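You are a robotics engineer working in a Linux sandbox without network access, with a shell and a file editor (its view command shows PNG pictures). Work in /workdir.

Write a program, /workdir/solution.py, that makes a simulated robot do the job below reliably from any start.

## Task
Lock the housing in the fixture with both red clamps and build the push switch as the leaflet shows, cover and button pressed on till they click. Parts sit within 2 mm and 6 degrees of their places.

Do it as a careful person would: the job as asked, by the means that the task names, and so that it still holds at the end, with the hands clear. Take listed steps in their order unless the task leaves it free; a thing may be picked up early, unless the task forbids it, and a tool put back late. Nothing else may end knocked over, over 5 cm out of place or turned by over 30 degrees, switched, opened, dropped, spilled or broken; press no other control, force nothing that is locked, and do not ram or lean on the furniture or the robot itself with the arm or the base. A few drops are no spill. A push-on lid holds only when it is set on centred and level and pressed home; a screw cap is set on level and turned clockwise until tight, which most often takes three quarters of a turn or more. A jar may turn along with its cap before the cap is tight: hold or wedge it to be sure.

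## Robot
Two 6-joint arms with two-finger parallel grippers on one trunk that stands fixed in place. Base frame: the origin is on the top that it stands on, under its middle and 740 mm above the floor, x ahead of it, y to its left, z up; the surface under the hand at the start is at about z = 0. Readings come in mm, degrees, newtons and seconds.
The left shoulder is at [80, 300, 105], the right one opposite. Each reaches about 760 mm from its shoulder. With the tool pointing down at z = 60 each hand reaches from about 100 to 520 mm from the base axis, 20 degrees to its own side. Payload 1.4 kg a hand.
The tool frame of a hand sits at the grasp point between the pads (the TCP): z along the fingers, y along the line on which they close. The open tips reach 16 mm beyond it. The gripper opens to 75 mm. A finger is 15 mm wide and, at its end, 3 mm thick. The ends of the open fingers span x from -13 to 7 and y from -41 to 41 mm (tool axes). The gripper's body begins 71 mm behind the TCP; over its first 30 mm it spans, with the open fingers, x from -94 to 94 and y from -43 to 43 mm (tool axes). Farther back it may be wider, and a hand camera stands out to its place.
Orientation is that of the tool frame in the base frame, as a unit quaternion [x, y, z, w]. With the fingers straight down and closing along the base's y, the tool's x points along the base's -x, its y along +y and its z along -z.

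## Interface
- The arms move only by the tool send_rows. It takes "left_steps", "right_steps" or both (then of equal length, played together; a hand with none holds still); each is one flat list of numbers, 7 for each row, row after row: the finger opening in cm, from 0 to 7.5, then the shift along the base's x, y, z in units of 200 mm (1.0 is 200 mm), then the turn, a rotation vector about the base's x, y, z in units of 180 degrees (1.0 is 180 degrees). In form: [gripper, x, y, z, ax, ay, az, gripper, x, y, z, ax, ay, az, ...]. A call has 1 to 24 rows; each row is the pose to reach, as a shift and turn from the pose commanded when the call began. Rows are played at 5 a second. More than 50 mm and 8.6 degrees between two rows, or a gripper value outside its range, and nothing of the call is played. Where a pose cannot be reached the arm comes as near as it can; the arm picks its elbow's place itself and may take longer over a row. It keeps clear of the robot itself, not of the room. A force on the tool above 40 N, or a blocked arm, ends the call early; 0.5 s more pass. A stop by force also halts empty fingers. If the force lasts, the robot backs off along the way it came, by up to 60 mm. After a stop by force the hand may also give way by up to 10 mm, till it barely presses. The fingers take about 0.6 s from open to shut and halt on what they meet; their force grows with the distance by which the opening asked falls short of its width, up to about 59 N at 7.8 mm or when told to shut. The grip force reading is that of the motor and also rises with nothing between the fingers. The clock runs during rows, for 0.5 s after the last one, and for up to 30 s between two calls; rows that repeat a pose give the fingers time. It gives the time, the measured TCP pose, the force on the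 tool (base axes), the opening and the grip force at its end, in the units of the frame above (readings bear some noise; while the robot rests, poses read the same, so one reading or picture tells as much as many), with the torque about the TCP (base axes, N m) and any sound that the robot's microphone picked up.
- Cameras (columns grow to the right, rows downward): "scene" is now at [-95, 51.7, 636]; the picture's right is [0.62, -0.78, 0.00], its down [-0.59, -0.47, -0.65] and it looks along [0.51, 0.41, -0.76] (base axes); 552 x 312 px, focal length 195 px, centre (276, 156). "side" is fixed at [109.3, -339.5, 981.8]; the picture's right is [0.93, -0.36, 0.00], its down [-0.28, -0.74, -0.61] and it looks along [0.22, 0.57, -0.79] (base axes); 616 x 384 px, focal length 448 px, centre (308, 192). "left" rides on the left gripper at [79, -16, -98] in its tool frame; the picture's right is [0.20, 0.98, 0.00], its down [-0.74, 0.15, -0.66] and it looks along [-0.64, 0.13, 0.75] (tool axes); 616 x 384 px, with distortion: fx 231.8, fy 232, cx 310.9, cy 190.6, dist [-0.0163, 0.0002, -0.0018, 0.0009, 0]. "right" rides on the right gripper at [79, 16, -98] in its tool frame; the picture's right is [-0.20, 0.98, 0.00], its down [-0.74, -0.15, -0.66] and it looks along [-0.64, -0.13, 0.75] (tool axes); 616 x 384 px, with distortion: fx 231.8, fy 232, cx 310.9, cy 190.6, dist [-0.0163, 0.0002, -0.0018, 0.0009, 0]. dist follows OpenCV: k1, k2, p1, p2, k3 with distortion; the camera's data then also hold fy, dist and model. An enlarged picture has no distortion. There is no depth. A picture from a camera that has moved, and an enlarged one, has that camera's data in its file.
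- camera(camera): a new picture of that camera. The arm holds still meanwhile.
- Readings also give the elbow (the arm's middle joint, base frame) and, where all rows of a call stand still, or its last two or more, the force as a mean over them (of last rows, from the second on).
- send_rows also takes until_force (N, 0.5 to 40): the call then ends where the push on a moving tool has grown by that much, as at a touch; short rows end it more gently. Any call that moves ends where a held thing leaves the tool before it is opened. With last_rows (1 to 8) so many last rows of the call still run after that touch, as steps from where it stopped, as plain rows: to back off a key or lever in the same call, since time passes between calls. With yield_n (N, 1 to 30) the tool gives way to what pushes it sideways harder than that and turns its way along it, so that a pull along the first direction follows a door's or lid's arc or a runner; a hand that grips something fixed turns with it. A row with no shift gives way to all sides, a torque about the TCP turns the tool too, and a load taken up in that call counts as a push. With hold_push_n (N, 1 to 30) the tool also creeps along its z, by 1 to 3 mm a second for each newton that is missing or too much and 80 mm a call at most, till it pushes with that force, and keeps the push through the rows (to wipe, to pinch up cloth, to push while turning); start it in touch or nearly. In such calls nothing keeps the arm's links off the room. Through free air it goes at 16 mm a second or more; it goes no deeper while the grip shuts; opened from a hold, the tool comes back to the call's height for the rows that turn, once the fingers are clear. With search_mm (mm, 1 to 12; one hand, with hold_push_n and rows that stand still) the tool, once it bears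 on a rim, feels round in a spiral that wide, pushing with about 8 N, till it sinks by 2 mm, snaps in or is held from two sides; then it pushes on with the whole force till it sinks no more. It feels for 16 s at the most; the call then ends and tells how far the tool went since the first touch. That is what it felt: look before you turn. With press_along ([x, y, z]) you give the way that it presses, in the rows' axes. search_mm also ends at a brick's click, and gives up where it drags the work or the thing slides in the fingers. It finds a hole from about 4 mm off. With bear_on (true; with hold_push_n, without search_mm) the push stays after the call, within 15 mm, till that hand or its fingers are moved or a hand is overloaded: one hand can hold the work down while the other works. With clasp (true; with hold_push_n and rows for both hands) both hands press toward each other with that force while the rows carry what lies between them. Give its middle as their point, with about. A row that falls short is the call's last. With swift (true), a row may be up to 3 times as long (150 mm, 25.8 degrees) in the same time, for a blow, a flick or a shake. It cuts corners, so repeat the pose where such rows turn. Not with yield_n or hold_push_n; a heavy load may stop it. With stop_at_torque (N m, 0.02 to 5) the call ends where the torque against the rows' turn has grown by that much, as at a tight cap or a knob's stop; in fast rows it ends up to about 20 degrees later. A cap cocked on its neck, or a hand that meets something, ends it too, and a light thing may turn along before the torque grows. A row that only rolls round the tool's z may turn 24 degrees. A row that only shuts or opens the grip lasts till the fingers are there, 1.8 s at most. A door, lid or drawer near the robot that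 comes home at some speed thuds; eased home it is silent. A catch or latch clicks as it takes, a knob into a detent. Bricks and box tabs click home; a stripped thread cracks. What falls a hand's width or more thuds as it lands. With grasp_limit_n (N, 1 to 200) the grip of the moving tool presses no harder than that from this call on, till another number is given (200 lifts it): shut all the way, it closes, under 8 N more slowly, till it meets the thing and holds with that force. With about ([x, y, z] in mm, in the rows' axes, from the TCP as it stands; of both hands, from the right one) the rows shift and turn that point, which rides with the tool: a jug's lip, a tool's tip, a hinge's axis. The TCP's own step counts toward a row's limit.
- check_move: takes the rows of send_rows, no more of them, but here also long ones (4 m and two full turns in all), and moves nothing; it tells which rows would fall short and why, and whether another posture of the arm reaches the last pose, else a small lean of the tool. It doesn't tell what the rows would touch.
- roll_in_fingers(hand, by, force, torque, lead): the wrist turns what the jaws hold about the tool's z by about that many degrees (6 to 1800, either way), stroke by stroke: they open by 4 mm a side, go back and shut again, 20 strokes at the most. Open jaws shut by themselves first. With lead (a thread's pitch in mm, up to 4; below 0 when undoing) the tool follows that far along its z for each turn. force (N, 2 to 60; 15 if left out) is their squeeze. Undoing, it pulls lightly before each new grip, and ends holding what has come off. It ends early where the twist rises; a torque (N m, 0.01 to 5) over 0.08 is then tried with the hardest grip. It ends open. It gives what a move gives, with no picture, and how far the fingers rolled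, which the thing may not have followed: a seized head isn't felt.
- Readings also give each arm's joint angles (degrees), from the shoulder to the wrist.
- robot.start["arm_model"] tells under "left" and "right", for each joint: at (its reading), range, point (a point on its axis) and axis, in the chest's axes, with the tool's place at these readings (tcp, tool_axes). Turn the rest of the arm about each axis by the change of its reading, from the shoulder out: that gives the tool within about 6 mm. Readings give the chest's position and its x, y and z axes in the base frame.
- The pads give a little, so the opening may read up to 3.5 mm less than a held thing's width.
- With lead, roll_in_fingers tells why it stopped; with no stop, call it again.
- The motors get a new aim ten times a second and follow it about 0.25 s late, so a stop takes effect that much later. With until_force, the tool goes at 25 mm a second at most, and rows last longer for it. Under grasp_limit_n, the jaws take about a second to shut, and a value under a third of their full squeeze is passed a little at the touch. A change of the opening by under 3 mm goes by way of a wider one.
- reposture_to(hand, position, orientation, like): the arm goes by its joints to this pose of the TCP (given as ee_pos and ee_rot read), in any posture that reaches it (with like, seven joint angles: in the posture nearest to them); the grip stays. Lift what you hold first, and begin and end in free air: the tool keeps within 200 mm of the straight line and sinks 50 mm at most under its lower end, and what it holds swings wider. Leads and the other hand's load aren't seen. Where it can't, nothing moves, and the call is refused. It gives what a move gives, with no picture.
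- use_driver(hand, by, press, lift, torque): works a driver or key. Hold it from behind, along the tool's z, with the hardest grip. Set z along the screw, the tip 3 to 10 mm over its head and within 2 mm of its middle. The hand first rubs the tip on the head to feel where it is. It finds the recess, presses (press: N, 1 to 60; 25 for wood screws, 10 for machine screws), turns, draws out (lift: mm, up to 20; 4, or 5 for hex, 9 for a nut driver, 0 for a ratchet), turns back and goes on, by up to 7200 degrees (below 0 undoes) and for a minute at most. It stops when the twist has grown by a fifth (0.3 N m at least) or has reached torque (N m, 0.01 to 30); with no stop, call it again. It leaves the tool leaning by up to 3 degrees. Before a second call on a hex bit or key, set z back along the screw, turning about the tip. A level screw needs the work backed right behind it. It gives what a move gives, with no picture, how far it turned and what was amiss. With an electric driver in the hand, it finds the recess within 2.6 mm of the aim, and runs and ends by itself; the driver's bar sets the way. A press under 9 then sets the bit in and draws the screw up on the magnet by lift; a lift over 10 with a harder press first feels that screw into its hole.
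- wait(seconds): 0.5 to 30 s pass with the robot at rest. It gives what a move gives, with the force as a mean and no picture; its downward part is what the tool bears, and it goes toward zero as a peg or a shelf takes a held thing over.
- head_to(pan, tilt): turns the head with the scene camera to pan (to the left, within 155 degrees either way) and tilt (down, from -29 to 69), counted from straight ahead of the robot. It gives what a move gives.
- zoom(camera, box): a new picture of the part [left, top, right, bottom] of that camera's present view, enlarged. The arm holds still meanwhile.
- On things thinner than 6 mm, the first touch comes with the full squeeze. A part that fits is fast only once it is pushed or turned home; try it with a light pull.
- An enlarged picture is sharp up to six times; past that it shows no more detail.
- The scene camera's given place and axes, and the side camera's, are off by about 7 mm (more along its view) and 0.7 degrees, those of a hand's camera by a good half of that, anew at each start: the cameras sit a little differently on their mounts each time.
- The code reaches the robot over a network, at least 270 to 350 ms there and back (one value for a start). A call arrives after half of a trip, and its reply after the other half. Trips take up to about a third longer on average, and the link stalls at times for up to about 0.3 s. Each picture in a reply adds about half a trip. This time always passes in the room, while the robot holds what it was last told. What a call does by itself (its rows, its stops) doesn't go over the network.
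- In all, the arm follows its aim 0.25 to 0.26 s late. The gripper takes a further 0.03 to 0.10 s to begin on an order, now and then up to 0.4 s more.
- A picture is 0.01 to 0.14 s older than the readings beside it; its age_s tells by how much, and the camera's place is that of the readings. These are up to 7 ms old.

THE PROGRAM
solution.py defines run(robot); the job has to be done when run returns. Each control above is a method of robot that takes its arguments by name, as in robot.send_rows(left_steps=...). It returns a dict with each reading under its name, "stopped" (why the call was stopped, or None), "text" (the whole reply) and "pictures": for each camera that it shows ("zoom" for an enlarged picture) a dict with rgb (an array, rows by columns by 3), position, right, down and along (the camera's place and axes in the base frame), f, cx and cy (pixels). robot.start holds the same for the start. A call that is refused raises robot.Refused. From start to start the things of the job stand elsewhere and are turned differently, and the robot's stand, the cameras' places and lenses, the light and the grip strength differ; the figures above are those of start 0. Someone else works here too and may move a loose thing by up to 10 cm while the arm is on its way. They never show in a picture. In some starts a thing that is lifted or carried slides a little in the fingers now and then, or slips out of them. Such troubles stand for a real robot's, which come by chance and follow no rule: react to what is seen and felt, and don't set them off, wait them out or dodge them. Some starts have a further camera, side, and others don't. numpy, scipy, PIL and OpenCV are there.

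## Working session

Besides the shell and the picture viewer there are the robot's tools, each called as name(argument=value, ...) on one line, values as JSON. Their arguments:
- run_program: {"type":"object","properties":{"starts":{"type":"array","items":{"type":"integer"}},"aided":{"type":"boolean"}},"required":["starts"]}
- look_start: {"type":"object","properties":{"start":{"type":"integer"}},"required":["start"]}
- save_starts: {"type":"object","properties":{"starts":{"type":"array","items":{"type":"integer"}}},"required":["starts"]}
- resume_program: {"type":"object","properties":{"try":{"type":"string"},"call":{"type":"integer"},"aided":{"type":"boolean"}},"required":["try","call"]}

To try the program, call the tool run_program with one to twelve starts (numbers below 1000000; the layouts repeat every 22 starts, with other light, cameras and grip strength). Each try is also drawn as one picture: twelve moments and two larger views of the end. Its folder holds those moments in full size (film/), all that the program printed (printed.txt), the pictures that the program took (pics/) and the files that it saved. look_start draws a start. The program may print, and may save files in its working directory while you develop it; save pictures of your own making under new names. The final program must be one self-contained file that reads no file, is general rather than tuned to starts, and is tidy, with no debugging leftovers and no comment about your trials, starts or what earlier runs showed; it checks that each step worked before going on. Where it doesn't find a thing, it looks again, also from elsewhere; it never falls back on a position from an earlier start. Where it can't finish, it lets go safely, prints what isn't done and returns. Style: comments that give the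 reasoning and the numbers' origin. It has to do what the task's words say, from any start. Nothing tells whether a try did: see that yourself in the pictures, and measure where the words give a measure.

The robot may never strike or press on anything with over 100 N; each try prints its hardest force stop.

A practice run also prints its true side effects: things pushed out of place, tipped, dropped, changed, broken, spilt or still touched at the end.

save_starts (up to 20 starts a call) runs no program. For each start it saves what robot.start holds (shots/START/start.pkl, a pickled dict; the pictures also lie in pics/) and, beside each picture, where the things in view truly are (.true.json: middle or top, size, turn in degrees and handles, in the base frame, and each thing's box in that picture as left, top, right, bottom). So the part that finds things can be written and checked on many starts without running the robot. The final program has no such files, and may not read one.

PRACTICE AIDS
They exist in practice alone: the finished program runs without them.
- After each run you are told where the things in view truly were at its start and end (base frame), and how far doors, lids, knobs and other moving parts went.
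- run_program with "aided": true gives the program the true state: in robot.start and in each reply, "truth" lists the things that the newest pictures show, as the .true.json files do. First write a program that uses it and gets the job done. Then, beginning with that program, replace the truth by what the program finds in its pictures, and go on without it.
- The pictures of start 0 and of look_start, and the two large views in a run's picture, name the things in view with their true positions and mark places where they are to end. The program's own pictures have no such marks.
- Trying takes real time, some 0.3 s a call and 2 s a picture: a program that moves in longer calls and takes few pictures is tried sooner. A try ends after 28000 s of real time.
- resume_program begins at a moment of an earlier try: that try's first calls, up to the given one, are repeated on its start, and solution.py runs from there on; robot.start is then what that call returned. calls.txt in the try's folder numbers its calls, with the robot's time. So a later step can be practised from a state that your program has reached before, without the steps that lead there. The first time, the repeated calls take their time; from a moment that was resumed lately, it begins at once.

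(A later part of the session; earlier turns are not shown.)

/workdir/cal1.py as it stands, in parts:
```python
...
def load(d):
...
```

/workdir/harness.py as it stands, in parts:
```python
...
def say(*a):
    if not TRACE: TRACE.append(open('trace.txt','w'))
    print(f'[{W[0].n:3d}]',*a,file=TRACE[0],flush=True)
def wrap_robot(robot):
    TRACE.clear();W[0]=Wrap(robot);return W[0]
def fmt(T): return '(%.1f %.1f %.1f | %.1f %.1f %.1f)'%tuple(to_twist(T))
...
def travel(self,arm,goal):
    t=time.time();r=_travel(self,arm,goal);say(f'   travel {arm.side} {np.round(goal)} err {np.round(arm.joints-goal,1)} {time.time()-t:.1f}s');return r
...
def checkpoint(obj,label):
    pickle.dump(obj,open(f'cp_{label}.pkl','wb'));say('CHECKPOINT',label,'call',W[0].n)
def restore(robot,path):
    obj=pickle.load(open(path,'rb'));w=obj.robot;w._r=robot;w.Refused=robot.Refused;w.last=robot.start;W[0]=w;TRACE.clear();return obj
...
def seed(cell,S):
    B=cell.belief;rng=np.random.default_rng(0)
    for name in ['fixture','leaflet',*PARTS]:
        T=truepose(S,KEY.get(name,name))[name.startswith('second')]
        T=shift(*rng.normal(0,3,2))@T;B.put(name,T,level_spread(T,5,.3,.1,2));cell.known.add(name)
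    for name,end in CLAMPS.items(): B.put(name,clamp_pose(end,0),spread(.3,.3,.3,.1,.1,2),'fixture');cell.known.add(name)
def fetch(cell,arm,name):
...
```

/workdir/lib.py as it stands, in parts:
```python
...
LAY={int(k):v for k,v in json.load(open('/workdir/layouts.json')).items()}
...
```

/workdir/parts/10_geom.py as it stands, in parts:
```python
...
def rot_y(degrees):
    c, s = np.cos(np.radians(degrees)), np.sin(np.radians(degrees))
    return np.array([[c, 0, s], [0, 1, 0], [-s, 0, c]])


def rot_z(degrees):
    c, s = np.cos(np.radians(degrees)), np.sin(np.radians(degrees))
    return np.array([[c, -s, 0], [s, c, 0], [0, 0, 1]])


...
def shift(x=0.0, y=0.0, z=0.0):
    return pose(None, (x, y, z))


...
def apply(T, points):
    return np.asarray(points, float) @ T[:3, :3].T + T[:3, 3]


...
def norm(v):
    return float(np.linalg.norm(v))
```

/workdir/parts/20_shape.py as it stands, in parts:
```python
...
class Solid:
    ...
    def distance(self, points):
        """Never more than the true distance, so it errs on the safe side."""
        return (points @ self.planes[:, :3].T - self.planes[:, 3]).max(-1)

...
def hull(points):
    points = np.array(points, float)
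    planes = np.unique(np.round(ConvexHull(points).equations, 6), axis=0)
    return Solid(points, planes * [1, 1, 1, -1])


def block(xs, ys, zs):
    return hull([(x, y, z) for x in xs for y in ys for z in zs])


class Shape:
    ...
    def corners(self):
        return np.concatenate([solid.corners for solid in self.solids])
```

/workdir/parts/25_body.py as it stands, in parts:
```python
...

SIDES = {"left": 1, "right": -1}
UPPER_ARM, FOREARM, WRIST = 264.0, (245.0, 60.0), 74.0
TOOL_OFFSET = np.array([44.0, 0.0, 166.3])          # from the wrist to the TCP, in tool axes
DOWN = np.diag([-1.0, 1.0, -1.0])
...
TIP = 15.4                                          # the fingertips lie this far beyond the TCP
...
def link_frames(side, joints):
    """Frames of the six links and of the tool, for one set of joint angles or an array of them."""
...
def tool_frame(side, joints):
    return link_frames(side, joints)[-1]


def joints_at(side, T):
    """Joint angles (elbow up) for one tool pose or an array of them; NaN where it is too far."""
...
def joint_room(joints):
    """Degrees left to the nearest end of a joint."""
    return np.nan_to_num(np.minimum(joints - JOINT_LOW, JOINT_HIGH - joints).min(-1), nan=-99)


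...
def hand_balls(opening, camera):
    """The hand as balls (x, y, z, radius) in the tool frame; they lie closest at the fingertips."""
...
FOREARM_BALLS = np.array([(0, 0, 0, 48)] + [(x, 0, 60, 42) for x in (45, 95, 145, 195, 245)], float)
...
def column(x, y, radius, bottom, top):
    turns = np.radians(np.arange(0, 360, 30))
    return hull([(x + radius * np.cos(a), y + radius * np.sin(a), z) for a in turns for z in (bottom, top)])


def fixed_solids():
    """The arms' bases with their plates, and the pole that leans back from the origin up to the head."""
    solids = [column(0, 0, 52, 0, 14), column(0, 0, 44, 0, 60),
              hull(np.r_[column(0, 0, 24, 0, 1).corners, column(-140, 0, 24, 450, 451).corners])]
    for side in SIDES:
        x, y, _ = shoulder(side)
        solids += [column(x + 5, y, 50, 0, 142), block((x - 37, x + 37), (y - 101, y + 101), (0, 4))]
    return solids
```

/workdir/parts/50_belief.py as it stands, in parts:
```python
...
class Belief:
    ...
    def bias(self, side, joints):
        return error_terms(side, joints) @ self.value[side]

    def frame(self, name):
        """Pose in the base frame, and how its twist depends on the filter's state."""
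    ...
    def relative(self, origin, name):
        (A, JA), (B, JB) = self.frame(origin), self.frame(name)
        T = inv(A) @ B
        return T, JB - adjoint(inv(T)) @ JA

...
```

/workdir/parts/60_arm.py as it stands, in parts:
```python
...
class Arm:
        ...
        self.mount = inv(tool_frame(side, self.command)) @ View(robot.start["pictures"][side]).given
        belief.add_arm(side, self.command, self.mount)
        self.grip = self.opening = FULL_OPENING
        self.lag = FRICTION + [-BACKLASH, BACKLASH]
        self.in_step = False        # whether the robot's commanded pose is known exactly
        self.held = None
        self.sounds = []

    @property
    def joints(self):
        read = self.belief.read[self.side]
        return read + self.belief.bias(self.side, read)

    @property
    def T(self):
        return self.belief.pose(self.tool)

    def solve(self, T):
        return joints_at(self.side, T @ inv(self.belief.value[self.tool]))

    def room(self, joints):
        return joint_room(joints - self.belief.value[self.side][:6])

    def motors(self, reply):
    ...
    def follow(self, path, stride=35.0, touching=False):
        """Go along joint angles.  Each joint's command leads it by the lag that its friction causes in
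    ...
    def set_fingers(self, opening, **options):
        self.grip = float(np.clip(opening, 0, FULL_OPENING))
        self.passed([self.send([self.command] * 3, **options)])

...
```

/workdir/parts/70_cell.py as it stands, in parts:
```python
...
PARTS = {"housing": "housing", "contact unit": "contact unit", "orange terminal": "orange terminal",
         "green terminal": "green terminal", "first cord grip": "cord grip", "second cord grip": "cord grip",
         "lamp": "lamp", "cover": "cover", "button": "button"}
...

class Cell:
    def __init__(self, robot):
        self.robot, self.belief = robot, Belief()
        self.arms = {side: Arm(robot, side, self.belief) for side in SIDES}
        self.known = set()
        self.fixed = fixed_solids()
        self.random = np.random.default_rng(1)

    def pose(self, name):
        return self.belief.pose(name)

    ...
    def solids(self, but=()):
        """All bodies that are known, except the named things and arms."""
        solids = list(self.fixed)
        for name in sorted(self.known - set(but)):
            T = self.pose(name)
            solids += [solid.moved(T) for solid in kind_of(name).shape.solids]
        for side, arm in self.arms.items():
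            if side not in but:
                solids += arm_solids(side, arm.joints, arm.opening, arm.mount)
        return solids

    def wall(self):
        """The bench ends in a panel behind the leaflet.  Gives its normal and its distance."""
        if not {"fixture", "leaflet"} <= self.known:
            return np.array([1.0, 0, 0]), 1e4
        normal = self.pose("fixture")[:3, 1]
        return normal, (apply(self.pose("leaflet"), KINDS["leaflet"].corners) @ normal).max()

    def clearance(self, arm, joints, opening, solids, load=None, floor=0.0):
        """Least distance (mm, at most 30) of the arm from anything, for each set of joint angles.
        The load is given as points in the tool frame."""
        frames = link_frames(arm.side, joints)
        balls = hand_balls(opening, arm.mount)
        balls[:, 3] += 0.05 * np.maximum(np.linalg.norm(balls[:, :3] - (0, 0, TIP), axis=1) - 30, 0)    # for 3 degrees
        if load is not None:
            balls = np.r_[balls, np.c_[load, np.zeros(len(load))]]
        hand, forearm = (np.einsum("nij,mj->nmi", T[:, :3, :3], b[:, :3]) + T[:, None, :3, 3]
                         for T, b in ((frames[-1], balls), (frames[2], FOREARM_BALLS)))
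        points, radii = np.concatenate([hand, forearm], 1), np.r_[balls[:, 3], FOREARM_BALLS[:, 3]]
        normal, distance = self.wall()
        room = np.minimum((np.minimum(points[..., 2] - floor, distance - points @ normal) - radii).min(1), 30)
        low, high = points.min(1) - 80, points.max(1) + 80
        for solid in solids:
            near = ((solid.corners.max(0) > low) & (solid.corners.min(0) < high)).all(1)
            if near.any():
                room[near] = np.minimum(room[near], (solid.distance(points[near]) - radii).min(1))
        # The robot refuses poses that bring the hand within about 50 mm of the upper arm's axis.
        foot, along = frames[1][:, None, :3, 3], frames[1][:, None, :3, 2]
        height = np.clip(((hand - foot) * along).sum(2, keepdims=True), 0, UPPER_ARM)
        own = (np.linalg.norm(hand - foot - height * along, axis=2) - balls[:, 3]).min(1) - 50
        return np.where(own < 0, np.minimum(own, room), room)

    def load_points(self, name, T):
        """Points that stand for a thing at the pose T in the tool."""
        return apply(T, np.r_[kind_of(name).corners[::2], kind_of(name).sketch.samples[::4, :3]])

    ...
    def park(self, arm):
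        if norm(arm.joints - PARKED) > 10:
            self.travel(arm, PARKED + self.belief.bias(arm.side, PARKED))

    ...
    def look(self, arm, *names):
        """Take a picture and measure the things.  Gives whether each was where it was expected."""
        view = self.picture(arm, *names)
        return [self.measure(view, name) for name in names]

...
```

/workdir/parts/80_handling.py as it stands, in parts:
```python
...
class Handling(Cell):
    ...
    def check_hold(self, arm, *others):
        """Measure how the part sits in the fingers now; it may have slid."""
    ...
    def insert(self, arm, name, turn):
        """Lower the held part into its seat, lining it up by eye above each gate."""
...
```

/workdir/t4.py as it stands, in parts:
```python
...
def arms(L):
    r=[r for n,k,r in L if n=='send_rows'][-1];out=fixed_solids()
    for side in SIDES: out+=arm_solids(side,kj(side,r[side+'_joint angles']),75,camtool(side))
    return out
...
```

```bash
cd /workdir && python3 - <<'EOF'
p='parts/70_cell.py';s=open(p).read()
old=s[s.index("    def clearance("):s.index("    def load_points(")]
new='''    def clearance(self, arm, joints, opening, solids, load=None, floor=0.0):
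        """Least distance (mm, at most 30) of the arm from anything, for each set of joint angles.
        The load is given as points in the tool frame."""
        balls = hand_balls(opening, arm.mount)
        balls[:, 3] += 0.05 * np.maximum(np.linalg.norm(balls[:, :3] - (0, 0, TIP), axis=1) - 30, 0)    # for 3 degrees
        if load is not None:
            balls = np.r_[balls, np.c_[load, np.zeros(len(load))]]
        frames = link_frames(arm.side, joints)
        points = np.concatenate([carried(frames[-1], balls), carried(frames[2], FOREARM_BALLS)], 1)
        radii, (normal, distance) = np.r_[balls[:, 3], FOREARM_BALLS[:, 3]], self.wall()
        room = (np.minimum(points[..., 2] - floor, distance - points @ normal) - radii).min(1)
        room = np.minimum(room, gaps(points, radii, solids))
        # The robot guards itself by its joint readings: it refuses poses that bring the hand within
        # about 50 mm of the upper arm's axis, or within 12 mm of the pole or the other arm's base.
        frames = link_frames(arm.side, joints - arm.offsets)
        hand = carried(frames[-1], balls)
        foot, along = frames[1][:, None, :3, 3], frames[1][:, None, :3, 2]
        height = np.clip(((hand - foot) * along).sum(2, keepdims=True), 0, UPPER_ARM)
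        guard = (np.linalg.norm(hand - foot - height * along, axis=2) - balls[:, 3]).min(1) - 50
        guard = np.minimum(guard, gaps(hand, balls[:, 3], POLE + BASES[OTHER[arm.side]]) - 12)
        return np.where(guard < 0, np.minimum(guard, room), room)

'''
s=s.replace(old,new)
s=s.replace("        self.fixed = fixed_solids()\n","").replace("solids = list(self.fixed)",'solids = POLE + BASES["left"] + BASES["right"]')
s=s.replace('''class Cell:
''','''def carried(frames, balls):
    """The middles of balls that ride with each of some frames."""
    return np.einsum("nij,mj->nmi", frames[:, :3, :3], balls[:, :3]) + frames[:, None, :3, 3]


def gaps(points, radii, solids):
    """For each set of balls, its least distance (at most 30 mm) from the bodies."""
    room, low, high = np.full(len(points), 30.0), points.min(1) - 80, points.max(1) + 80
    for solid in solids:
        near = ((solid.corners.max(0) > low) & (solid.corners.min(0) < high)).all(1)
        if near.any():
            room[near] = np.minimum(room[near], (solid.distance(points[near]) - radii).min(1))
    return room


class Cell:
''')
open(p,'w').write(s)
p='parts/25_body.py';s=open(p).read()
s=s[:s.index("def fixed_solids")]+'''# The pole that leans back from the origin up to the head, and the arms' bases with their plates.
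POLE = [column(0, 0, 52, 0, 14), column(0, 0, 44, 0, 60),
        hull(np.r_[column(0, 0, 24, 0, 1).corners, column(-140, 0, 24, 450, 451).corners])]
BASES = {side: [column(65, 300 * sign, 50, 0, 142), block((23, 97), (300 * sign - 101, 300 * sign + 101), (0, 4))]
         for side, sign in SIDES.items()}
'''
s=s.replace('''SIDES = {"left": 1, "right": -1}
''','''SIDES = {"left": 1, "right": -1}
OTHER = {"left": "right", "right": "left"}
''')
open(p,'w').write(s)
p='parts/60_arm.py';s=open(p).read()
s=s.replace('''    def room(self, joints):
        return joint_room(joints - self.belief.value[self.side][:6])
''','''    @property
    def offsets(self):
        return self.belief.value[self.side][:6]

    def room(self, joints):
        return joint_room(joints - self.offsets)
''')
open(p,'w').write(s)
EOF
cat > solution.py <<'EOF'
import sys;sys.path.insert(0,'/workdir')
from harness import *
def run(robot):
    cell=restore(robot,'/workdir/runs/020_start9/cp_lamp.pkl');B=cell.belief;arm=cell.arms['left']
    lg=Handling.let_go
    def let_go(self,arm,base,T,doubt):
        name=arm.held;T0=arm.T;n=len(arm.sounds)
        for d in range(10,80,8):
            arm.follow([arm.solve(shift(z=-d)@T0)],touching=True)
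            say('push',d,fmt(B.relative('housing',name)[0]),self.robot.last['left_wrist_force'],arm.opening,arm.sounds[n:])
            if arm.sounds[n:]: break
        self.check_hold(arm,'fixture');say('seen',fmt(B.relative('housing',name)[0]))
        lg(self,arm,base,T,doubt)
    Handling.let_go=let_go
    try:
        for name in list(PARTS)[7:]:
            turn=fetch(cell,arm,name)
            cell.insert(arm,name,turn);say(cell.look(arm,'fixture','housing',name),fmt(B.value[name]),arm.sounds)
            checkpoint(cell,name.split()[0])
    except Setback as e: say('SETBACK',e)
EOF
python3 - <<'EOF'
import sys;sys.path.insert(0,'/workdir')
from lib import *
for S in range(22):
    out=[]
    for t in LAY[S]:
        if 'yaw' in t and t['name']!='leaflet':
            p=np.array(t['centre'][:2]);d=[norm(p-(60,300)),norm(p-(60,-300)),norm(p)]
            if min(d[:2])<175 or d[2]<125: out.append((t['name'].split()[-1][:5],tuple(p.astype(int).tolist()),[int(x) for x in d]))
    print(S,out)
EOF
```

```text
0 [('cover', (207, 296), [147, 613, 361])]
1 [('termi', (138, 244), [96, 549, 280]), ('grip', (88, 141), [161, 441, 166])]
2 [('unit', (200, 350), [148, 664, 403])]
3 []
4 [('unit', (139, 241), [98, 546, 278]), ('cover', (93, 130), [173, 431, 159])]
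5 [('housi', (153, 174), [156, 483, 231])]
6 []
7 [('grip', (87, -154), [454, 148, 176]), ('cover', (111, 138), [169, 440, 177]), ('cap', (31, 181), [122, 481, 183])]
8 [('unit', (113, 372), [89, 674, 388]), ('cover', (-15, 151), [166, 457, 151])]
9 [('grip', (97, 58), [244, 359, 113]), ('cover', (117, 137), [172, 440, 180])]
10 [('cover', (203, 242), [154, 560, 315])]
11 []
12 [('grip', (111, 147), [161, 449, 184])]
13 []
14 []
15 [('grip', (190, 278), [131, 592, 336])]
16 [('grip', (211, 219), [171, 540, 304]), ('cap', (182, -236), [549, 137, 298])]
17 [('cap', (135, 204), [121, 509, 244])]
18 [('termi', (197, -207), [525, 165, 285]), ('lamp', (155, 186), [148, 495, 242])]
19 [('grip', (202, 244), [152, 562, 316]), ('cap', (100, -13), [315, 289, 100])]
20 []
21 [('termi', (-11, -94), [400, 217, 94])]
```

resume_program(try="020_start9", call=250)

```text
start 9: the program ran to its end; ended at 505 s after 7 calls; force stops 0; side effects: none; picture: runs/024_start9/film.png
truly, at the start (base frame, mm): long switch housing middle [74.0, 551.0, 11.0], turned 141.0 degrees; orange mains terminal middle [368.0, 383.0, 13.0], turned 142.0 degrees; green load terminal middle [147.0, -117.0, 13.0], turned 165.0 degrees; contact unit middle [264.0, 479.0, 20.0], turned 109.0 degrees; cord grip middle [97.0, 58.0, 12.0], turned -127.0 degrees; cord grip middle [347.0, -119.0, 12.0], turned -46.0 degrees; pilot lamp middle [345.0, 621.0, 16.0], turned -104.0 degrees; switch cover middle [117.0, 137.0, 10.0], turned 15.0 degrees; button cap middle [325.0, -7.0, 8.0], turned 44.0 degrees; left swing clamp middle [271.0, 253.0, 83.0], turned to 0.0 degrees (shut 90.0, open 0.0); leaflet middle [560.0, 121.0, 133.0], turned -96.0 degrees; right swing clamp middle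 [271.0, 87.0, 83.0], turned to 0.0 degrees (shut 90.0, open 0.0)
truly, at the end (base frame, mm): long switch housing middle [275.0, 170.0, 73.0], turned -90.0 degrees; orange mains terminal middle [268.0, 205.0, 82.0], turned -90.0 degrees; green load terminal middle [268.0, 137.0, 82.0], turned -90.0 degrees; contact unit middle [268.0, 170.0, 89.0], turned -90.0 degrees; cord grip middle [292.0, 205.0, 81.0], turned -90.0 degrees; cord grip middle [347.0, -119.0, 12.0], turned -46.0 degrees; pilot lamp middle [292.0, 170.0, 85.0], turned -156.0 degrees; switch cover middle [117.0, 137.0, 10.0], turned 15.0 degrees; button cap middle [325.0, -7.0, 8.0], turned 44.0 degrees; right swing clamp middle [275.0, 91.0, 83.0], turned to 90.0 degrees (shut 90.0, open 0.0); left swing clamp middle [275.0, 249.0, 83.0], turned to 90.0 degrees (shut 90.0, open 0.0); leaflet middle [560.0, 121.0, 133.0], turned -96.0 degrees
truly, parts that move: left swing clamp turns from 90 (shut) to 0 (open) degrees: 0 at the start, 0 to 90 on the way, 90 at the end; right swing clamp turns from 90 (shut) to 0 (open) degrees: 0 at the start, 0 to 90 on the way, 90 at the end
```

```bash
cd /workdir && cut -c1-170 runs/024_start9/trace.txt
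```

```text
[251]    travel left [-56.  -5.  32. -17.   2.  46.] err [-0.1  0.1  0.2 -0.4  0.2  0.1] 2.4s
[252]    fit cover sup 0.88 mer 0.87 L1069 f429 off (7.4 1.1 -1.0 | 0.0 0.0 -0.3) sig 7.8 2.2 0.4s
[252] cover [np.True_] (124.3 142.7 -0.0 | 0.0 0.0 14.7)
[252] grasp 10 (0.0 0.0 21.4 | 180.0 -0.0 0.0) 72.0 0 1.1080744429699363
[254]    travel left [-83. -20.  50. -29.   0. -82.] err [-0.1 -0.1 -0.   0.5  0.1 -0.1] 7.1s
[255]    fit cover sup 0.79 mer 0.78 L1214 f442 off (2.7 -1.4 -1.3 | -0.3 0.5 0.0) sig 4.1 1.0 0.5s
[256]    settle (3.1 1.7 0.6 | -0.8 -0.8 -0.5) -> (1.3 1.0 2.2 | 0.3 -0.2 0.0) in 1
[257]   TEXT send_rows None left hand out of reach, approached as far as the arm can: row 1 (row 1: the arm would meet the robot's body; short by 5.0 mm and 1.0 degrees)
[257] SETBACK the left arm stopped: out of reach
```

```bash
cd /workdir && cat > t7.py <<'EOF'
from harness import *
c=pickle.load(open('runs/020_start9/cp_lamp.pkl','rb'));arm=c.arms['left']
print(arm.offsets)
for J in ([-83,-20,50,-29,0,-82],):
    J=np.array(J,float);M=J-c.belief.bias('left',J);print(M,tool_frame('left',J)[:3,3],tool_frame('left',M)[:3,3])
    for Q in(J,M):
        fr=link_frames('left',Q);b=hand_balls(72,arm.mount);P=apply(fr[-1],b[:,:3])
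        foot,al=fr[1][:3,3],fr[1][:3,2];h=np.clip((P-foot)@al,0,264);u=np.linalg.norm(P-foot-h[:,None]*al,axis=1)-b[:,3];print(u.min(),b[u.argmin()],P[u.argmin()],h[u.argmin()])
        for s in POLE+BASES['left']: d=s.distance(P)-b[:,3];print('  ',d.min(),b[d.argmin()])
B=pickle.load(open('v/bound.pkl','rb'))
for m,T,*_ in B:
    J=joints_at('left',T)
    if m=='own' and J[5]<-60: print(J,T[:3,3])
EOF
python3 t7.py; tail -5 runs/024_start9/calls.txt
```

```text
[-1.46 -1.28  1.14 -3.22  2.7  -1.1 ]
[-81.54 -18.9   49.06 -25.79  -2.69 -80.9 ] [122.94 144.95  42.38] [117.44 155.77  42.63]
81.69968908164527 [-46. -69. -55.   0.] [ 60.76 198.73  98.46] 0.0
   62.299866467876825 [-57.9   52.85 -31.     0.  ]
   33.0563796034148 [-95.  63. -52.   0.]
   65.6053862466571 [-98.  69. -55.   0.]
   48.428621903170296 [  6. -69. -55.   0.]
   23.593791062365852 [ -6.  -36.   15.4   0. ]
74.28872241113879 [  6. -69. -55.   0.] [105.55 219.4  102.9 ] 0.0
   67.03303512403983 [-57.9   52.85 -31.     0.  ]
   35.07560561714135 [-98.  69. -55.   0.]
   69.88565390011047 [-98.  69. -55.   0.]
   40.05522306006745 [  6. -69. -55.   0.]
   26.06208475493204 [  6.  -36.   15.4   0. ]
[-37.46 -34.7   54.5  -24.51   0.54 -74.08] [188.47 256.84  55.42]
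[-19.26 -39.81  64.1  -34.22  -9.28 -85.1 ] [195.27 270.15  19.55]
[-41.73 -24.48  53.47 -21.67   1.48 -81.19] [178.98 257.88  42.71]
[-19.95 -41.03  59.78 -30.05  -1.92 -82.55] [204.33 288.07  44.13]
[-14.22  -7.21  53.6  -25.9   -4.38 -67.81] [162.57 302.82   9.17]
[-28.65 -37.1   47.52 -12.11   4.59 -82.51] [187.13 295.27  93.95]
[-33.32 -28.8   44.08  -7.61  -3.29 -86.13] [170.48 268.38  89.68]
[ -7.56 -15.94  55.72 -25.18  -6.17 -91.85] [176.43 310.63  11.66]
[-15.62 -26.55  46.86 -16.45  -9.53 -64.62] [176.15 279.67  69.63]
[  0.14 -23.97  58.55 -29.45 -13.06 -81.62] [180.11 305.12  12.3 ]
[-46.43 -47.47  67.32 -36.42  14.65 -65.2 ] [203.01 266.74  35.96]
[ -9.87 -19.58  50.36 -20.18 -12.12 -77.27] [177.47 286.72  40.29]
[ 11.16  -7.09  52.45 -22.8  -11.47 -78.84] [156.5  328.47  11.31]
[-59.75 -39.61  46.99  -9.27  13.62 -68.09] [175.15 259.03 109.97]
[  4.42 -19.43  55.25 -24.78  -5.06 -96.04] [181.3  338.36  19.34]
[-38.67 -34.93  48.67 -14.1    0.01 -83.12] [178.92 260.8   81.22]
[-31.63 -41.72  57.88 -30.64   4.56 -62.94] [203.33 273.12  57.36]
[-15.24 -28.63  55.64 -24.7  -10.51 -90.94] [188.71 278.32  33.56]
[-13.83 -10.95  48.85 -18.52  -4.28 -66.54] [166.58 302.45  37.77]
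[-30.55 -37.16  63.04 -33.33  -4.91 -94.02] [197.09 253.31  21.44]
[-52.21 -38.42  62.53 -30.8   21.74 -63.17] [204.46 273.75  51.74]
[-27.91 -15.9   54.35 -23.85  -4.28 -81.98] [171.38 276.11  19.84]
[  3.45 -43.01  69.11 -36.25  -6.55 -93.84] [190.52 332.56   4.24]
[ -0.03 -16.1   56.02 -28.01  -0.7  -69.  ] [168.1  338.99  15.08]
253 499.2 s send_rows
254 500.7 s send_rows
255 501.1 s zoom
256 503.3 s send_rows
257 504.4 s send_rows
```

```bash
cd /workdir && cat > t6.py <<'EOF'
from lib import *
from scipy.optimize import minimize
B=pickle.load(open('v/bound.pkl','rb'))
st=pickle.load(open('shots/9/start.pkl','rb'));c=Handling(type('R',(),dict(start=st)));arm=c.arms['left']
b=hand_balls(75,arm.mount)
def dist(mode,solids):
    T=np.array([x[1] for x in B if x[0]==mode]);P=carried(T,b)
    d=np.array([s.distance(P)-b[:,3] for s in solids]).min(0);return d.min(1),d.argmin(1),P
for h in (4,40,50,60,65,70,80):
  for r in (36,45):
    S=[hull(np.r_[block((23,97),(-401,-199),(0,4)).corners,column(60,-300,r,0,h).corners]),column(65,-300,50,0,142)]
    d,k,P=dist('other',S);print(h,r,np.percentile(d,[0,5,25,50,75,95,100]))
S=[hull(np.r_[block((23,97),(-401,-199),(0,4)).corners,column(60,-300,36,0,65).corners]),column(65,-300,50,0,142)]
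d,k,P=dist('other',S)
for i in np.argsort(-d)[::3]: print(round(d[i]),b[k[i]],P[i,k[i]])
EOF
python3 t6.py
```

```text
4 36 [-2.11  0.3  10.18 15.03 19.2  33.84 43.73]
4 45 [-2.11  0.3  10.18 14.96 18.7  33.84 43.73]
40 36 [-4.48 -1.19 10.27 15.93 20.31 33.58 37.22]
40 45 [-4.98 -1.19  8.95 15.35 19.7  32.   35.43]
50 36 [-4.48 -1.19  9.92 15.35 19.9  31.74 35.32]
50 45 [-4.98 -1.19  8.35 15.27 19.52 30.45 33.61]
60 36 [-4.48 -1.19  9.8  15.34 19.36 30.45 33.61]
60 45 [-4.98 -1.66  8.05 15.1  18.91 28.56 33.61]
65 36 [-4.48 -1.64  9.71 15.38 18.7  29.71 33.61]
65 45 [-4.98 -1.66  7.9  14.34 18.91 27.63 33.61]
70 36 [-4.48 -1.66  9.68 15.34 18.7  28.4  33.61]
70 45 [-4.98 -1.84  7.62 13.91 18.7  26.39 33.61]
80 36 [-4.52 -1.66  9.2  14.43 18.57 26.59 33.61]
80 45 [-5.44 -2.4   6.3  13.82 17.76 24.71 33.5 ]
34 [-77.33  37.5  -42.     0.  ] [  92.83 -222.66  172.66]
30 [-11.83  37.5    8.     0.  ] [ 118.22 -220.41   45.24]
29 [ -6.  -40.3  15.4   0. ] [  94.78 -193.94   38.23]
26 [  6.  -40.3  15.4   0. ] [ 105.72 -214.28   44.83]
26 [-98.   0. -55.   0.] [ 102.25 -233.5    92.75]
21 [  6.  -42.5   3.    0. ] [ 116.2  -209.78   19.67]
20 [-26.  -44.8 -10.    0. ] [ 112.67 -188.49   12.68]
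18 [-95.  -37.5 -52.    0. ] [  79.56 -234.84  138.51]
18 [  6.  -40.3  15.4   0. ] [ 112.58 -238.97   38.05]
18 [  6.  -40.3  15.4   0. ] [ 105.28 -244.19   54.08]
17 [ -6.  -40.3  15.4   0. ] [ 106.39 -193.86   18.09]
17 [-98.  -70.5 -55.    0. ] [  96.49 -241.05  149.72]
16 [ -6.  -37.5  15.4   0. ] [  86.66 -182.78   -0.62]
15 [  6.  -40.3  15.4   0. ] [ 108.32 -245.19   44.27]
15 [-98.  -70.5 -55.    0. ] [  78.77 -237.88  150.39]
14 [ -6.  -40.3  15.4   0. ] [ 102.22 -195.59   18.2 ]
14 [  6.   -43.56  -3.     0.  ] [ 110.25 -225.75   25.16]
13 [  6.  -40.3  15.4   0. ] [ 108.43 -224.16   25.36]
12 [  6.   -49.13 -20.     0.  ] [ 106.97 -203.71   14.18]
11 [  6.  -40.3  15.4   0. ] [ 107.21 -254.94   40.15]
10 [  6.  -40.3  15.4   0. ] [ 106.36 -247.76   25.1 ]
8 [-57.9  37.5 -31.    0. ] [ 102.12 -260.39  150.35]
6 [ -6.  -40.3  15.4   0. ] [ 104.27 -262.52   64.44]
6 [  6.  -40.3  15.4   0. ] [ 102.41 -224.09   16.14]
2 [-98.  -70.5 -55.    0. ] [  94.56 -258.3   133.3 ]
-1 [  6.  -40.3  15.4   0. ] [  93.97 -262.35   62.18]
-2 [  6.   -43.56  -3.     0.  ] [ 106.43 -276.17   34.67]
```

```bash
cd /workdir && cat > solution.py <<'EOF'
import sys,re;sys.path.insert(0,'/workdir')
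from harness import *
def run(robot):
    r=wrap_robot(robot);cell=Handling(r);seed(cell,9);arm=cell.arms['left']
    cell.park(cell.arms['right']);cell.travel(arm,np.array([0,0,-10,-10,0,0.]));arm.set_fingers(0)
    O=tool_frame('left',arm.command)
    def rows(Ts,grip):
        out=[]
        for T in Ts: out+=[grip,*(T-O)[:3,3]/200,*(Rotation.from_matrix(T[:3,:3]@O[:3,:3].T).as_rotvec()/np.pi)]
        return [float(v) for v in out]
    for h in (-110,-100,-90,-80,-70,-60,-45,-30,-15,0,30,60,80,90,100):
        line=f'{h:5d}:'
        for z in (-10,2,10,20,30,45,60,80):
            R=rot_z(h)@rot_y(45)@DOWN;rs=np.arange(240,20,-10)
            Ts=np.array([pose(R,np.array([60,300,z])+rot_z(h)@[x,0,0])@shift(z=-TIP) for x in rs]);J=joints_at('left',Ts)
            ok=(joint_room(J)>-1).cumprod().sum()
            if ok<2: line+='   --  ';continue
            pre=[tool_frame('left',[h/2,10,10,-10,0,0]),tool_frame('left',[h,20,20,-10,0,0])]
            t=robot.check_move(left_steps=rows(pre+list(Ts[:ok]),0))['text']
            g=re.search(r'row (\d+): the arm would meet the robot.s body; short by ([\d.]+) mm',t)
            line+=f' {rs[int(g[1])-3]+float(g[2]):5.0f} ' if g else f' <{rs[ok-1]:4d} '
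        print(line)
EOF
```

```text
(no output)
```

run_program(starts=[9])

```text
start 9: the program ran to its end; ended at 9 s after 5 calls; force stops 0; side effects: none; picture: runs/025_start9/film.png
truly, at the start (base frame, mm): long switch housing middle [74.0, 551.0, 11.0], turned 141.0 degrees; orange mains terminal middle [368.0, 383.0, 13.0], turned 142.0 degrees; green load terminal middle [147.0, -117.0, 13.0], turned 165.0 degrees; contact unit middle [264.0, 479.0, 20.0], turned 109.0 degrees; cord grip middle [97.0, 58.0, 12.0], turned -127.0 degrees; cord grip middle [347.0, -119.0, 12.0], turned -46.0 degrees; pilot lamp middle [345.0, 621.0, 16.0], turned -104.0 degrees; switch cover middle [117.0, 137.0, 10.0], turned 15.0 degrees; button cap middle [325.0, -7.0, 8.0], turned 44.0 degrees; left swing clamp middle [271.0, 253.0, 83.0], turned to 0.0 degrees (shut 90.0, open 0.0); leaflet middle [560.0, 121.0, 133.0], turned -96.0 degrees; right swing clamp middle [271.0, 87.0, 83.0], turned to 0.0 degrees (shut 90.0, open 0.0)
truly, at the end (base frame, mm): long switch housing middle [74.0, 551.0, 11.0], turned 141.0 degrees; orange mains terminal middle [368.0, 383.0, 13.0], turned 142.0 degrees; green load terminal middle [147.0, -117.0, 13.0], turned 165.0 degrees; contact unit middle [264.0, 479.0, 20.0], turned 109.0 degrees; cord grip middle [97.0, 58.0, 12.0], turned -127.0 degrees; cord grip middle [347.0, -119.0, 12.0], turned -46.0 degrees; pilot lamp middle [345.0, 621.0, 16.0], turned -104.0 degrees; switch cover middle [117.0, 137.0, 10.0], turned 15.0 degrees; button cap middle [325.0, -7.0, 8.0], turned 44.0 degrees; left swing clamp middle [271.0, 253.0, 83.0], turned to 0.0 degrees (shut 90.0, open 0.0); right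 swing clamp middle [271.0, 87.0, 83.0], turned to 0.0 degrees (shut 90.0, open 0.0); leaflet middle [560.0, 121.0, 133.0], turned -96.0 degrees
truly, parts that move: left swing clamp turns from 90 (shut) to 0 (open) degrees: 0 at the start, 0 to 0 on the way, 0 at the end; right swing clamp turns from 90 (shut) to 0 (open) degrees: 0 at the start, 0 to 0 on the way, 0 at the end
 -110:   --     --     --     --     --     --     --     --  
 -100:   --     --     --     --     --     --     --     --  
  -90:   --     --     --     --     --     --     --     --  
  -80:   --     --     --     --     --     --     --     --  
  -70:   --     --     --     --     --     --     --     --  
  -60:   --     --     --     --     --     --     --     --  
  -45:   --     --     --     --     --     --     --     --  
  -30:   --     --     --     --     --     --     --     --  
  -15:   --     --     --     --     --     --     --     --  
    0:   --     --     --     --     --     --     --     --  
   30:   --     --     --     --     --     --     --     --  
   60:   --     --     --     --     --     --     --     --  
   80:   --     --     --     --     --     --     --     --  
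   90:   --     --     --     --     --     --     --     --  
  100:   --     --     --     --     --     --     --     --
```

```bash
cd /workdir && cat runs/025_start9/printed.txt
```

```text
 -110:   --     --     --     --     --     --     --     --  
 -100:   --     --     --     --     --     --     --     --  
  -90:   --     --     --     --     --     --     --     --  
  -80:   --     --     --     --     --     --     --     --  
  -70:   --     --     --     --     --     --     --     --  
  -60:   --     --     --     --     --     --     --     --  
  -45:   --     --     --     --     --     --     --     --  
  -30:   --     --     --     --     --     --     --     --  
  -15:   --     --     --     --     --     --     --     --  
    0:   --     --     --     --     --     --     --     --  
   30:   --     --     --     --     --     --     --     --  
   60:   --     --     --     --     --     --     --     --  
   80:   --     --     --     --     --     --     --     --  
   90:   --     --     --     --     --     --     --     --  
  100:   --     --     --     --     --     --     --     --  
```

```bash
cd /workdir && python3 - <<'EOF'
s=open('solution.py').read()
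s=s.replace("rot_y(45)","rot_y(35)").replace("ok=(joint_room(J)>-1).cumprod().sum()","g=joint_room(J)>-1;Ts=Ts[g];rs=rs[g];ok=len(rs)").replace("[h,20,20,-10,0,0]","[h,15,20,-5,0,0]")
open('solution.py','w').write(s)
from lib import *
for p in (25,35,45):
  for z in (2,30,60):
    rs=np.arange(240,20,-10);J=joints_at('left',np.array([pose(rot_y(p)@DOWN,[60+x,300,z])@shift(z=-TIP) for x in rs]));print(p,z,rs[joint_room(J)>-1])
EOF
```

```text
25 2 [240 230 220 210 200 190 180 170 160 150 140 130 120 110 100  90  80  70  60  50  40  30]
25 30 [240 230 220 210 200 190 180 170 160 150 140 130 120 110 100  90  80  70  60  50  40  30]
25 60 [240 230 220 210 200 190 180 170 160 150 140 130 120 110 100  90  80  70  60  50  40  30]
35 2 [240 230 220 210 200 190 180 170 160 150 140 130 120 110 100  90  80  70  60  50  40  30]
35 30 [230 220 210 200 190 180 170 160 150 140 130 120 110 100  90  80  70  60  50  40  30]
35 60 [190 180 170 160 150 140 130 120 110 100  90  80  70  60  50  40  30]
45 2 [210 200 190 180 170 160 150 140 130 120 110 100  90  80  70  60  50  40  30]
45 30 [180 170 160 150 140 130 120 110 100  90  80  70  60  50  40  30]
45 60 [130 120 110 100  90  80  70  60  50  40  30]
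```

run_program(starts=[9])

```text
start 9: the program ran to its end; ended at 57 s after 125 calls; force stops 0; side effects: none; picture: runs/026_start9/film.png
truly, at the start (base frame, mm): long switch housing middle [74.0, 551.0, 11.0], turned 141.0 degrees; orange mains terminal middle [368.0, 383.0, 13.0], turned 142.0 degrees; green load terminal middle [147.0, -117.0, 13.0], turned 165.0 degrees; contact unit middle [264.0, 479.0, 20.0], turned 109.0 degrees; cord grip middle [97.0, 58.0, 12.0], turned -127.0 degrees; cord grip middle [347.0, -119.0, 12.0], turned -46.0 degrees; pilot lamp middle [345.0, 621.0, 16.0], turned -104.0 degrees; switch cover middle [117.0, 137.0, 10.0], turned 15.0 degrees; button cap middle [325.0, -7.0, 8.0], turned 44.0 degrees; left swing clamp middle [271.0, 253.0, 83.0], turned to 0.0 degrees (shut 90.0, open 0.0); leaflet middle [560.0, 121.0, 133.0], turned -96.0 degrees; right swing clamp middle [271.0, 87.0, 83.0], turned to 0.0 degrees (shut 90.0, open 0.0)
truly, at the end (base frame, mm): long switch housing middle [74.0, 551.0, 11.0], turned 141.0 degrees; orange mains terminal middle [368.0, 383.0, 13.0], turned 142.0 degrees; green load terminal middle [147.0, -117.0, 13.0], turned 165.0 degrees; contact unit middle [264.0, 479.0, 20.0], turned 109.0 degrees; cord grip middle [97.0, 58.0, 12.0], turned -127.0 degrees; cord grip middle [347.0, -119.0, 12.0], turned -46.0 degrees; pilot lamp middle [345.0, 621.0, 16.0], turned -104.0 degrees; switch cover middle [117.0, 137.0, 10.0], turned 15.0 degrees; button cap middle [325.0, -7.0, 8.0], turned 44.0 degrees; left swing clamp middle [271.0, 253.0, 83.0], turned to 0.0 degrees (shut 90.0, open 0.0); right swing clamp middle [271.0, 87.0, 83.0], turned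 to 0.0 degrees (shut 90.0, open 0.0); leaflet middle [560.0, 121.0, 133.0], turned -96.0 degrees
truly, parts that move: left swing clamp turns from 90 (shut) to 0 (open) degrees: 0 at the start, 0 to 0 on the way, 0 at the end; right swing clamp turns from 90 (shut) to 0 (open) degrees: 0 at the start, 0 to 0 on the way, 0 at the end
 -110:    70     70     70     70     70     70     70     70 
 -100:    48     48     48     48     48     48     48     48 
  -90:   354    346    341    335    312    268    224  <  30 
  -80:    91    101    105    113    119    119  <  30  <  30 
  -70:    88     94     97    105    111    111  <  30  <  30 
  -60:    87     85     85     91     98     97  <  30  <  30 
  -45:    88     85     84     80     79     78  <  30  <  30 
  -30:    88     86     84     81     80     78  <  30  <  30 
  -15:    87     85     84     81     79     78  <  30  <  30 
    0:    87     85     83     79     79     78  <  30  <  30 
   30:    87     85     83     79     79     78  <  30  <  30 
   60:    88     86     84     88     93     93  <  30  <  30 
   80:    91     97    102    109    115  <  30  <  30  <  30 
   90:    91     99    105    111    118    118  <  30  <  30 
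  100:    89     99    104    109    117    116  <  30  <  30
```

```bash
cd /workdir && cat runs/026_start9/printed.txt
```

```text
 -110:    70     70     70     70     70     70     70     70 
 -100:    48     48     48     48     48     48     48     48 
  -90:   354    346    341    335    312    268    224  <  30 
  -80:    91    101    105    113    119    119  <  30  <  30 
  -70:    88     94     97    105    111    111  <  30  <  30 
  -60:    87     85     85     91     98     97  <  30  <  30 
  -45:    88     85     84     80     79     78  <  30  <  30 
  -30:    88     86     84     81     80     78  <  30  <  30 
  -15:    87     85     84     81     79     78  <  30  <  30 
    0:    87     85     83     79     79     78  <  30  <  30 
   30:    87     85     83     79     79     78  <  30  <  30 
   60:    88     86     84     88     93     93  <  30  <  30 
   80:    91     97    102    109    115  <  30  <  30  <  30 
   90:    91     99    105    111    118    118  <  30  <  30 
  100:    89     99    104    109    117    116  <  30  <  30 
```

```bash
cd /workdir && cat > t6.py <<'EOF'
from lib import *
from scipy.optimize import minimize
B=pickle.load(open('v/bound.pkl','rb'))
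st=pickle.load(open('shots/9/start.pkl','rb'));c=Handling(type('R',(),dict(start=st)));arm=c.arms['left']
b=hand_balls(75,arm.mount);b[:, 3] += 0.05 * np.maximum(np.linalg.norm(b[:, :3] - (0, 0, TIP), axis=1) - 30, 0)
T=np.array([x[1] for x in B]);mode=np.array([x[0] for x in B]);P=carried(T,b);J=joints_at('left',T);fr=link_frames('left',J)
def seg(a,e):
    a=np.broadcast_to(a,(len(P),3))[:,None];e=np.broadcast_to(e,(len(P),3))[:,None];d=e-a
    t=np.clip(((P-a)*d).sum(2,keepdims=True)/(d*d).sum(2,keepdims=True),0,1);return (np.linalg.norm(P-a-t*d,axis=2)-b[:,3]).min(1)
def parts(x):
    hl,z0,R,Rc,zc,Ru,Rp,Rf,zf,x0=x
    D=[np.minimum(*[seg([x0,s*300-hl,z0],[x0,s*300+hl,z0]) for s in(1,-1)])-R,
       np.minimum(*[seg([70,s*300,60],[70,s*300,zc]) for s in(1,-1)])-Rc,
       seg(fr[1][:,:3,3],fr[2][:,:3,3])-Ru,seg([0,0,0],[-140,0,450])-Rp,seg([0,0,0],[0,0,zf])-Rf]
    return np.array(D)
def cost(x):
    d=parts(x).min(0);return np.where(d>0,4*d,-d).mean()
x=np.array([68,38,50,55,110,45,35,55,30,60.])
for _ in range(2): x=minimize(cost,x,method='Powell',options=dict(maxfev=1200,xtol=.3)).x
print(x,cost(x));D=parts(x)
for m in('own','pole','other'): print(m,np.percentile(D.min(0)[mode==m],[0,5,25,50,75,95,100]),np.bincount(D.argmin(0)[mode==m],minlength=5))
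EOF
time python3 t6.py
```

```text
[ 77.71  39.73  35.97  27.08 110.    42.36  34.35  54.48  34.94  70.12] 7.548528795744329
own [-22.91 -17.63  -9.53  -5.14  -1.39   3.6    8.04] [ 37   0 234   0   0]
pole [-25.1  -18.26 -10.77  -5.29  -0.63   2.6   11.11] [ 3  0  1 68 95]
other [-16.95  -8.08  -3.71  -1.52  -0.07   1.05   2.5 ] [80  0  0  0  1]
real	2m3.241s
user	2m2.790s
sys	0m0.273s
```

```bash
cd /workdir && python3 - <<'EOF'
p='parts/70_cell.py';s=open(p).read()
old=s[s.index("        # The robot guards itself"):s.index("        return np.where(guard < 0")]
new='''        # The robot guards itself by its joint readings, without their offsets.
        frames = link_frames(arm.side, joints - arm.offsets)
        hand, upper_arm = carried(frames[-1], balls), (frames[1][:, None, :3, 3], frames[2][:, None, :3, 3], UPPER_ARM_GUARD)
        guard = np.min([(off_segment(hand, a, b) - balls[:, 3]).min(1) - radius for a, b, radius in (*GUARDS, upper_arm)], 0)
'''
s=s.replace(old,new)
open(p,'w').write(s)
p='parts/10_geom.py';s=open(p).read()
s=s.rstrip('\n')+'''


def off_segment(points, a, b):
    """Distance of points from the straight piece between a and b."""
    points, along = points - a, np.subtract(b, a)
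    t = np.clip((points * along).sum(-1, keepdims=True) / np.square(along).sum(-1, keepdims=True), 0, 1)
    return np.linalg.norm(points - t * along, axis=-1)

'''
open(p,'w').write(s)
p='parts/25_body.py';s=open(p).read()
s=s[:s.index("# The pole that leans")]+'''# The pole that leans back from the origin up to the head, and the arms' bases with their plates.
STAND = [column(0, 0, 52, 0, 14), column(0, 0, 44, 0, 60),
         hull(np.r_[column(0, 0, 24, 0, 1).corners, column(-140, 0, 24, 450, 451).corners]),
         *[column(65, y, 50, 0, 142) for y in (-300, 300)], *[block((23, 97), (y - 101, y + 101), (0, 4)) for y in (-300, 300)]]
# The robot refuses to bring a hand into these capsules (two ends and a radius); measured with check_move.
GUARDS = [((0, 0, 0), (0, 0, 35), 60), ((0, 0, 0), (-140, 0, 450), 40), *[((70, y - 78, 40), (70, y + 78, 40), 46) for y in (-300, 300)]]
UPPER_ARM_GUARD = 48
'''
open(p,'w').write(s)
p='parts/70_cell.py';s=open(p).read()
s=s.replace('solids = POLE + BASES["left"] + BASES["right"]','solids = list(STAND)')
open(p,'w').write(s)
EOF
cat > solution.py <<'EOF'
import sys;sys.path.insert(0,'/workdir')
from harness import *
def run(robot):
    cell=restore(robot,'/workdir/runs/020_start9/cp_lamp.pkl');B=cell.belief;arm=cell.arms['left']
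    lg=Handling.let_go
    def let_go(self,arm,base,T,doubt):
        name=arm.held;T0=arm.T;n=len(arm.sounds)
        for d in range(10,80,8):
            arm.follow([arm.solve(shift(z=-d)@T0)],touching=True)
            say('push',d,fmt(B.relative('housing',name)[0]),self.robot.last['left_wrist_force'],arm.opening,arm.sounds[n:])
            if arm.sounds[n:]: break
        self.check_hold(arm,'fixture');say('seen',fmt(B.relative('housing',name)[0]))
        lg(self,arm,base,T,doubt)
    Handling.let_go=let_go
    try:
        for name in list(PARTS)[7:]:
            turn=fetch(cell,arm,name)
            cell.insert(arm,name,turn);say(cell.look(arm,'fixture','housing',name),fmt(B.value[name]),arm.sounds)
            checkpoint(cell,name.split()[0])
    except Setback as e: say('SETBACK',e)
EOF
```

```text
(no output)
```

resume_program(try="020_start9", call=250)

```text
start 9: the program crashed; ended at 492 s after 2 calls; force stops 0; side effects: none; picture: runs/027_start9/film.png
truly, at the start (base frame, mm): long switch housing middle [74.0, 551.0, 11.0], turned 141.0 degrees; orange mains terminal middle [368.0, 383.0, 13.0], turned 142.0 degrees; green load terminal middle [147.0, -117.0, 13.0], turned 165.0 degrees; contact unit middle [264.0, 479.0, 20.0], turned 109.0 degrees; cord grip middle [97.0, 58.0, 12.0], turned -127.0 degrees; cord grip middle [347.0, -119.0, 12.0], turned -46.0 degrees; pilot lamp middle [345.0, 621.0, 16.0], turned -104.0 degrees; switch cover middle [117.0, 137.0, 10.0], turned 15.0 degrees; button cap middle [325.0, -7.0, 8.0], turned 44.0 degrees; left swing clamp middle [271.0, 253.0, 83.0], turned to 0.0 degrees (shut 90.0, open 0.0); leaflet middle [560.0, 121.0, 133.0], turned -96.0 degrees; right swing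 clamp middle [271.0, 87.0, 83.0], turned to 0.0 degrees (shut 90.0, open 0.0)
truly, at the end (base frame, mm): long switch housing middle [275.0, 170.0, 73.0], turned -90.0 degrees; orange mains terminal middle [268.0, 205.0, 82.0], turned -90.0 degrees; green load terminal middle [268.0, 137.0, 82.0], turned -90.0 degrees; contact unit middle [268.0, 170.0, 89.0], turned -90.0 degrees; cord grip middle [292.0, 205.0, 81.0], turned -90.0 degrees; cord grip middle [347.0, -119.0, 12.0], turned -46.0 degrees; pilot lamp middle [292.0, 170.0, 85.0], turned -156.0 degrees; switch cover middle [117.0, 137.0, 10.0], turned 15.0 degrees; button cap middle [325.0, -7.0, 8.0], turned 44.0 degrees; right swing clamp middle [275.0, 91.0, 83.0], turned to 90.0 degrees (shut 90.0, open 0.0); left swing clamp middle [275.0, 249.0, 83.0], turned to 90.0 degrees (shut 90.0, open 0.0); leaflet middle [560.0, 121.0, 133.0], turned -96.0 degrees
truly, parts that move: left swing clamp turns from 90 (shut) to 0 (open) degrees: 0 at the start, 0 to 90 on the way, 90 at the end; right swing clamp turns from 90 (shut) to 0 (open) degrees: 0 at the start, 0 to 90 on the way, 90 at the end
AttributeError: 'NoneType' object has no attribute 'radians'

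The above exception was the direct cause of the following exception:

Traceback (most recent call last):
  File "solution.py", line 18, in run
    cell.insert(arm,name,turn);say(cell.look(arm,'fixture','housing',name),fmt(B.value[name]),arm.sounds)
    ~~~~~~~~~~~^^^^^^^^^^^^^^^
  File "/workdir/parts/80_handling.py", line 183, in insert
    self.travel(arm, arm.solve(tool_at(seat.gates[0] + 22)))
                               ~~~~~~~^^^^^^^^^^^^^^^^^^^^
  File "/workdir/parts/80_handling.py", line 178, in tool_at
    return self.seat(name, turn, z) @ inv(self.belief.value[name])
           ~~~~~~~~~^^^^^^^^^^^^^^^
  File "/workdir/parts/80_handling.py", line 49, in seat
    return self.pose(seat.base) @ upright(seat.x, seat.y, turn, seat.z if z is None else z)
                                  ~~~~~~~^^^^^^^^^^^^^^^^^^^^^^^^^^^^^^^^^^^^^^^^^^^^^^^^^^
  File "/workdir/parts/10_geom.py", line 44, in upright
    return pose(rot_z(yaw), (x, y, z))
                ~~~~~^^^^^
  File "/workdir/parts/10_geom.py", line 27, in rot_z
    c, s = np.cos(np.radians(degrees)), np.sin(np.radians(degrees))
                  ~~~~~~~~~~^^^^^^^^^
TypeError: loop of ufunc does not support argument 0 of type NoneType which has no callable radians method
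```

```bash
cd /workdir && cut -c1-170 runs/027_start9/trace.txt
```

```text
[251]    travel left [-56.  -5.  32. -17.   2.  46.] err [-0.1 -0.2  0.4 -0.7  0.1 -0.1] 2.1s
[252]    fit cover sup 0.88 mer 0.87 L1067 f430 off (7.3 1.0 -1.0 | 0.0 0.0 -0.2) sig 7.8 2.2 0.3s
[252] cover [np.True_] (124.3 142.6 -0.0 | 0.0 0.0 14.7)
[252] grasp 0 (-5.7 0.0 22.3 | 0.0 150.0 0.0) 0.0 0 inf
```

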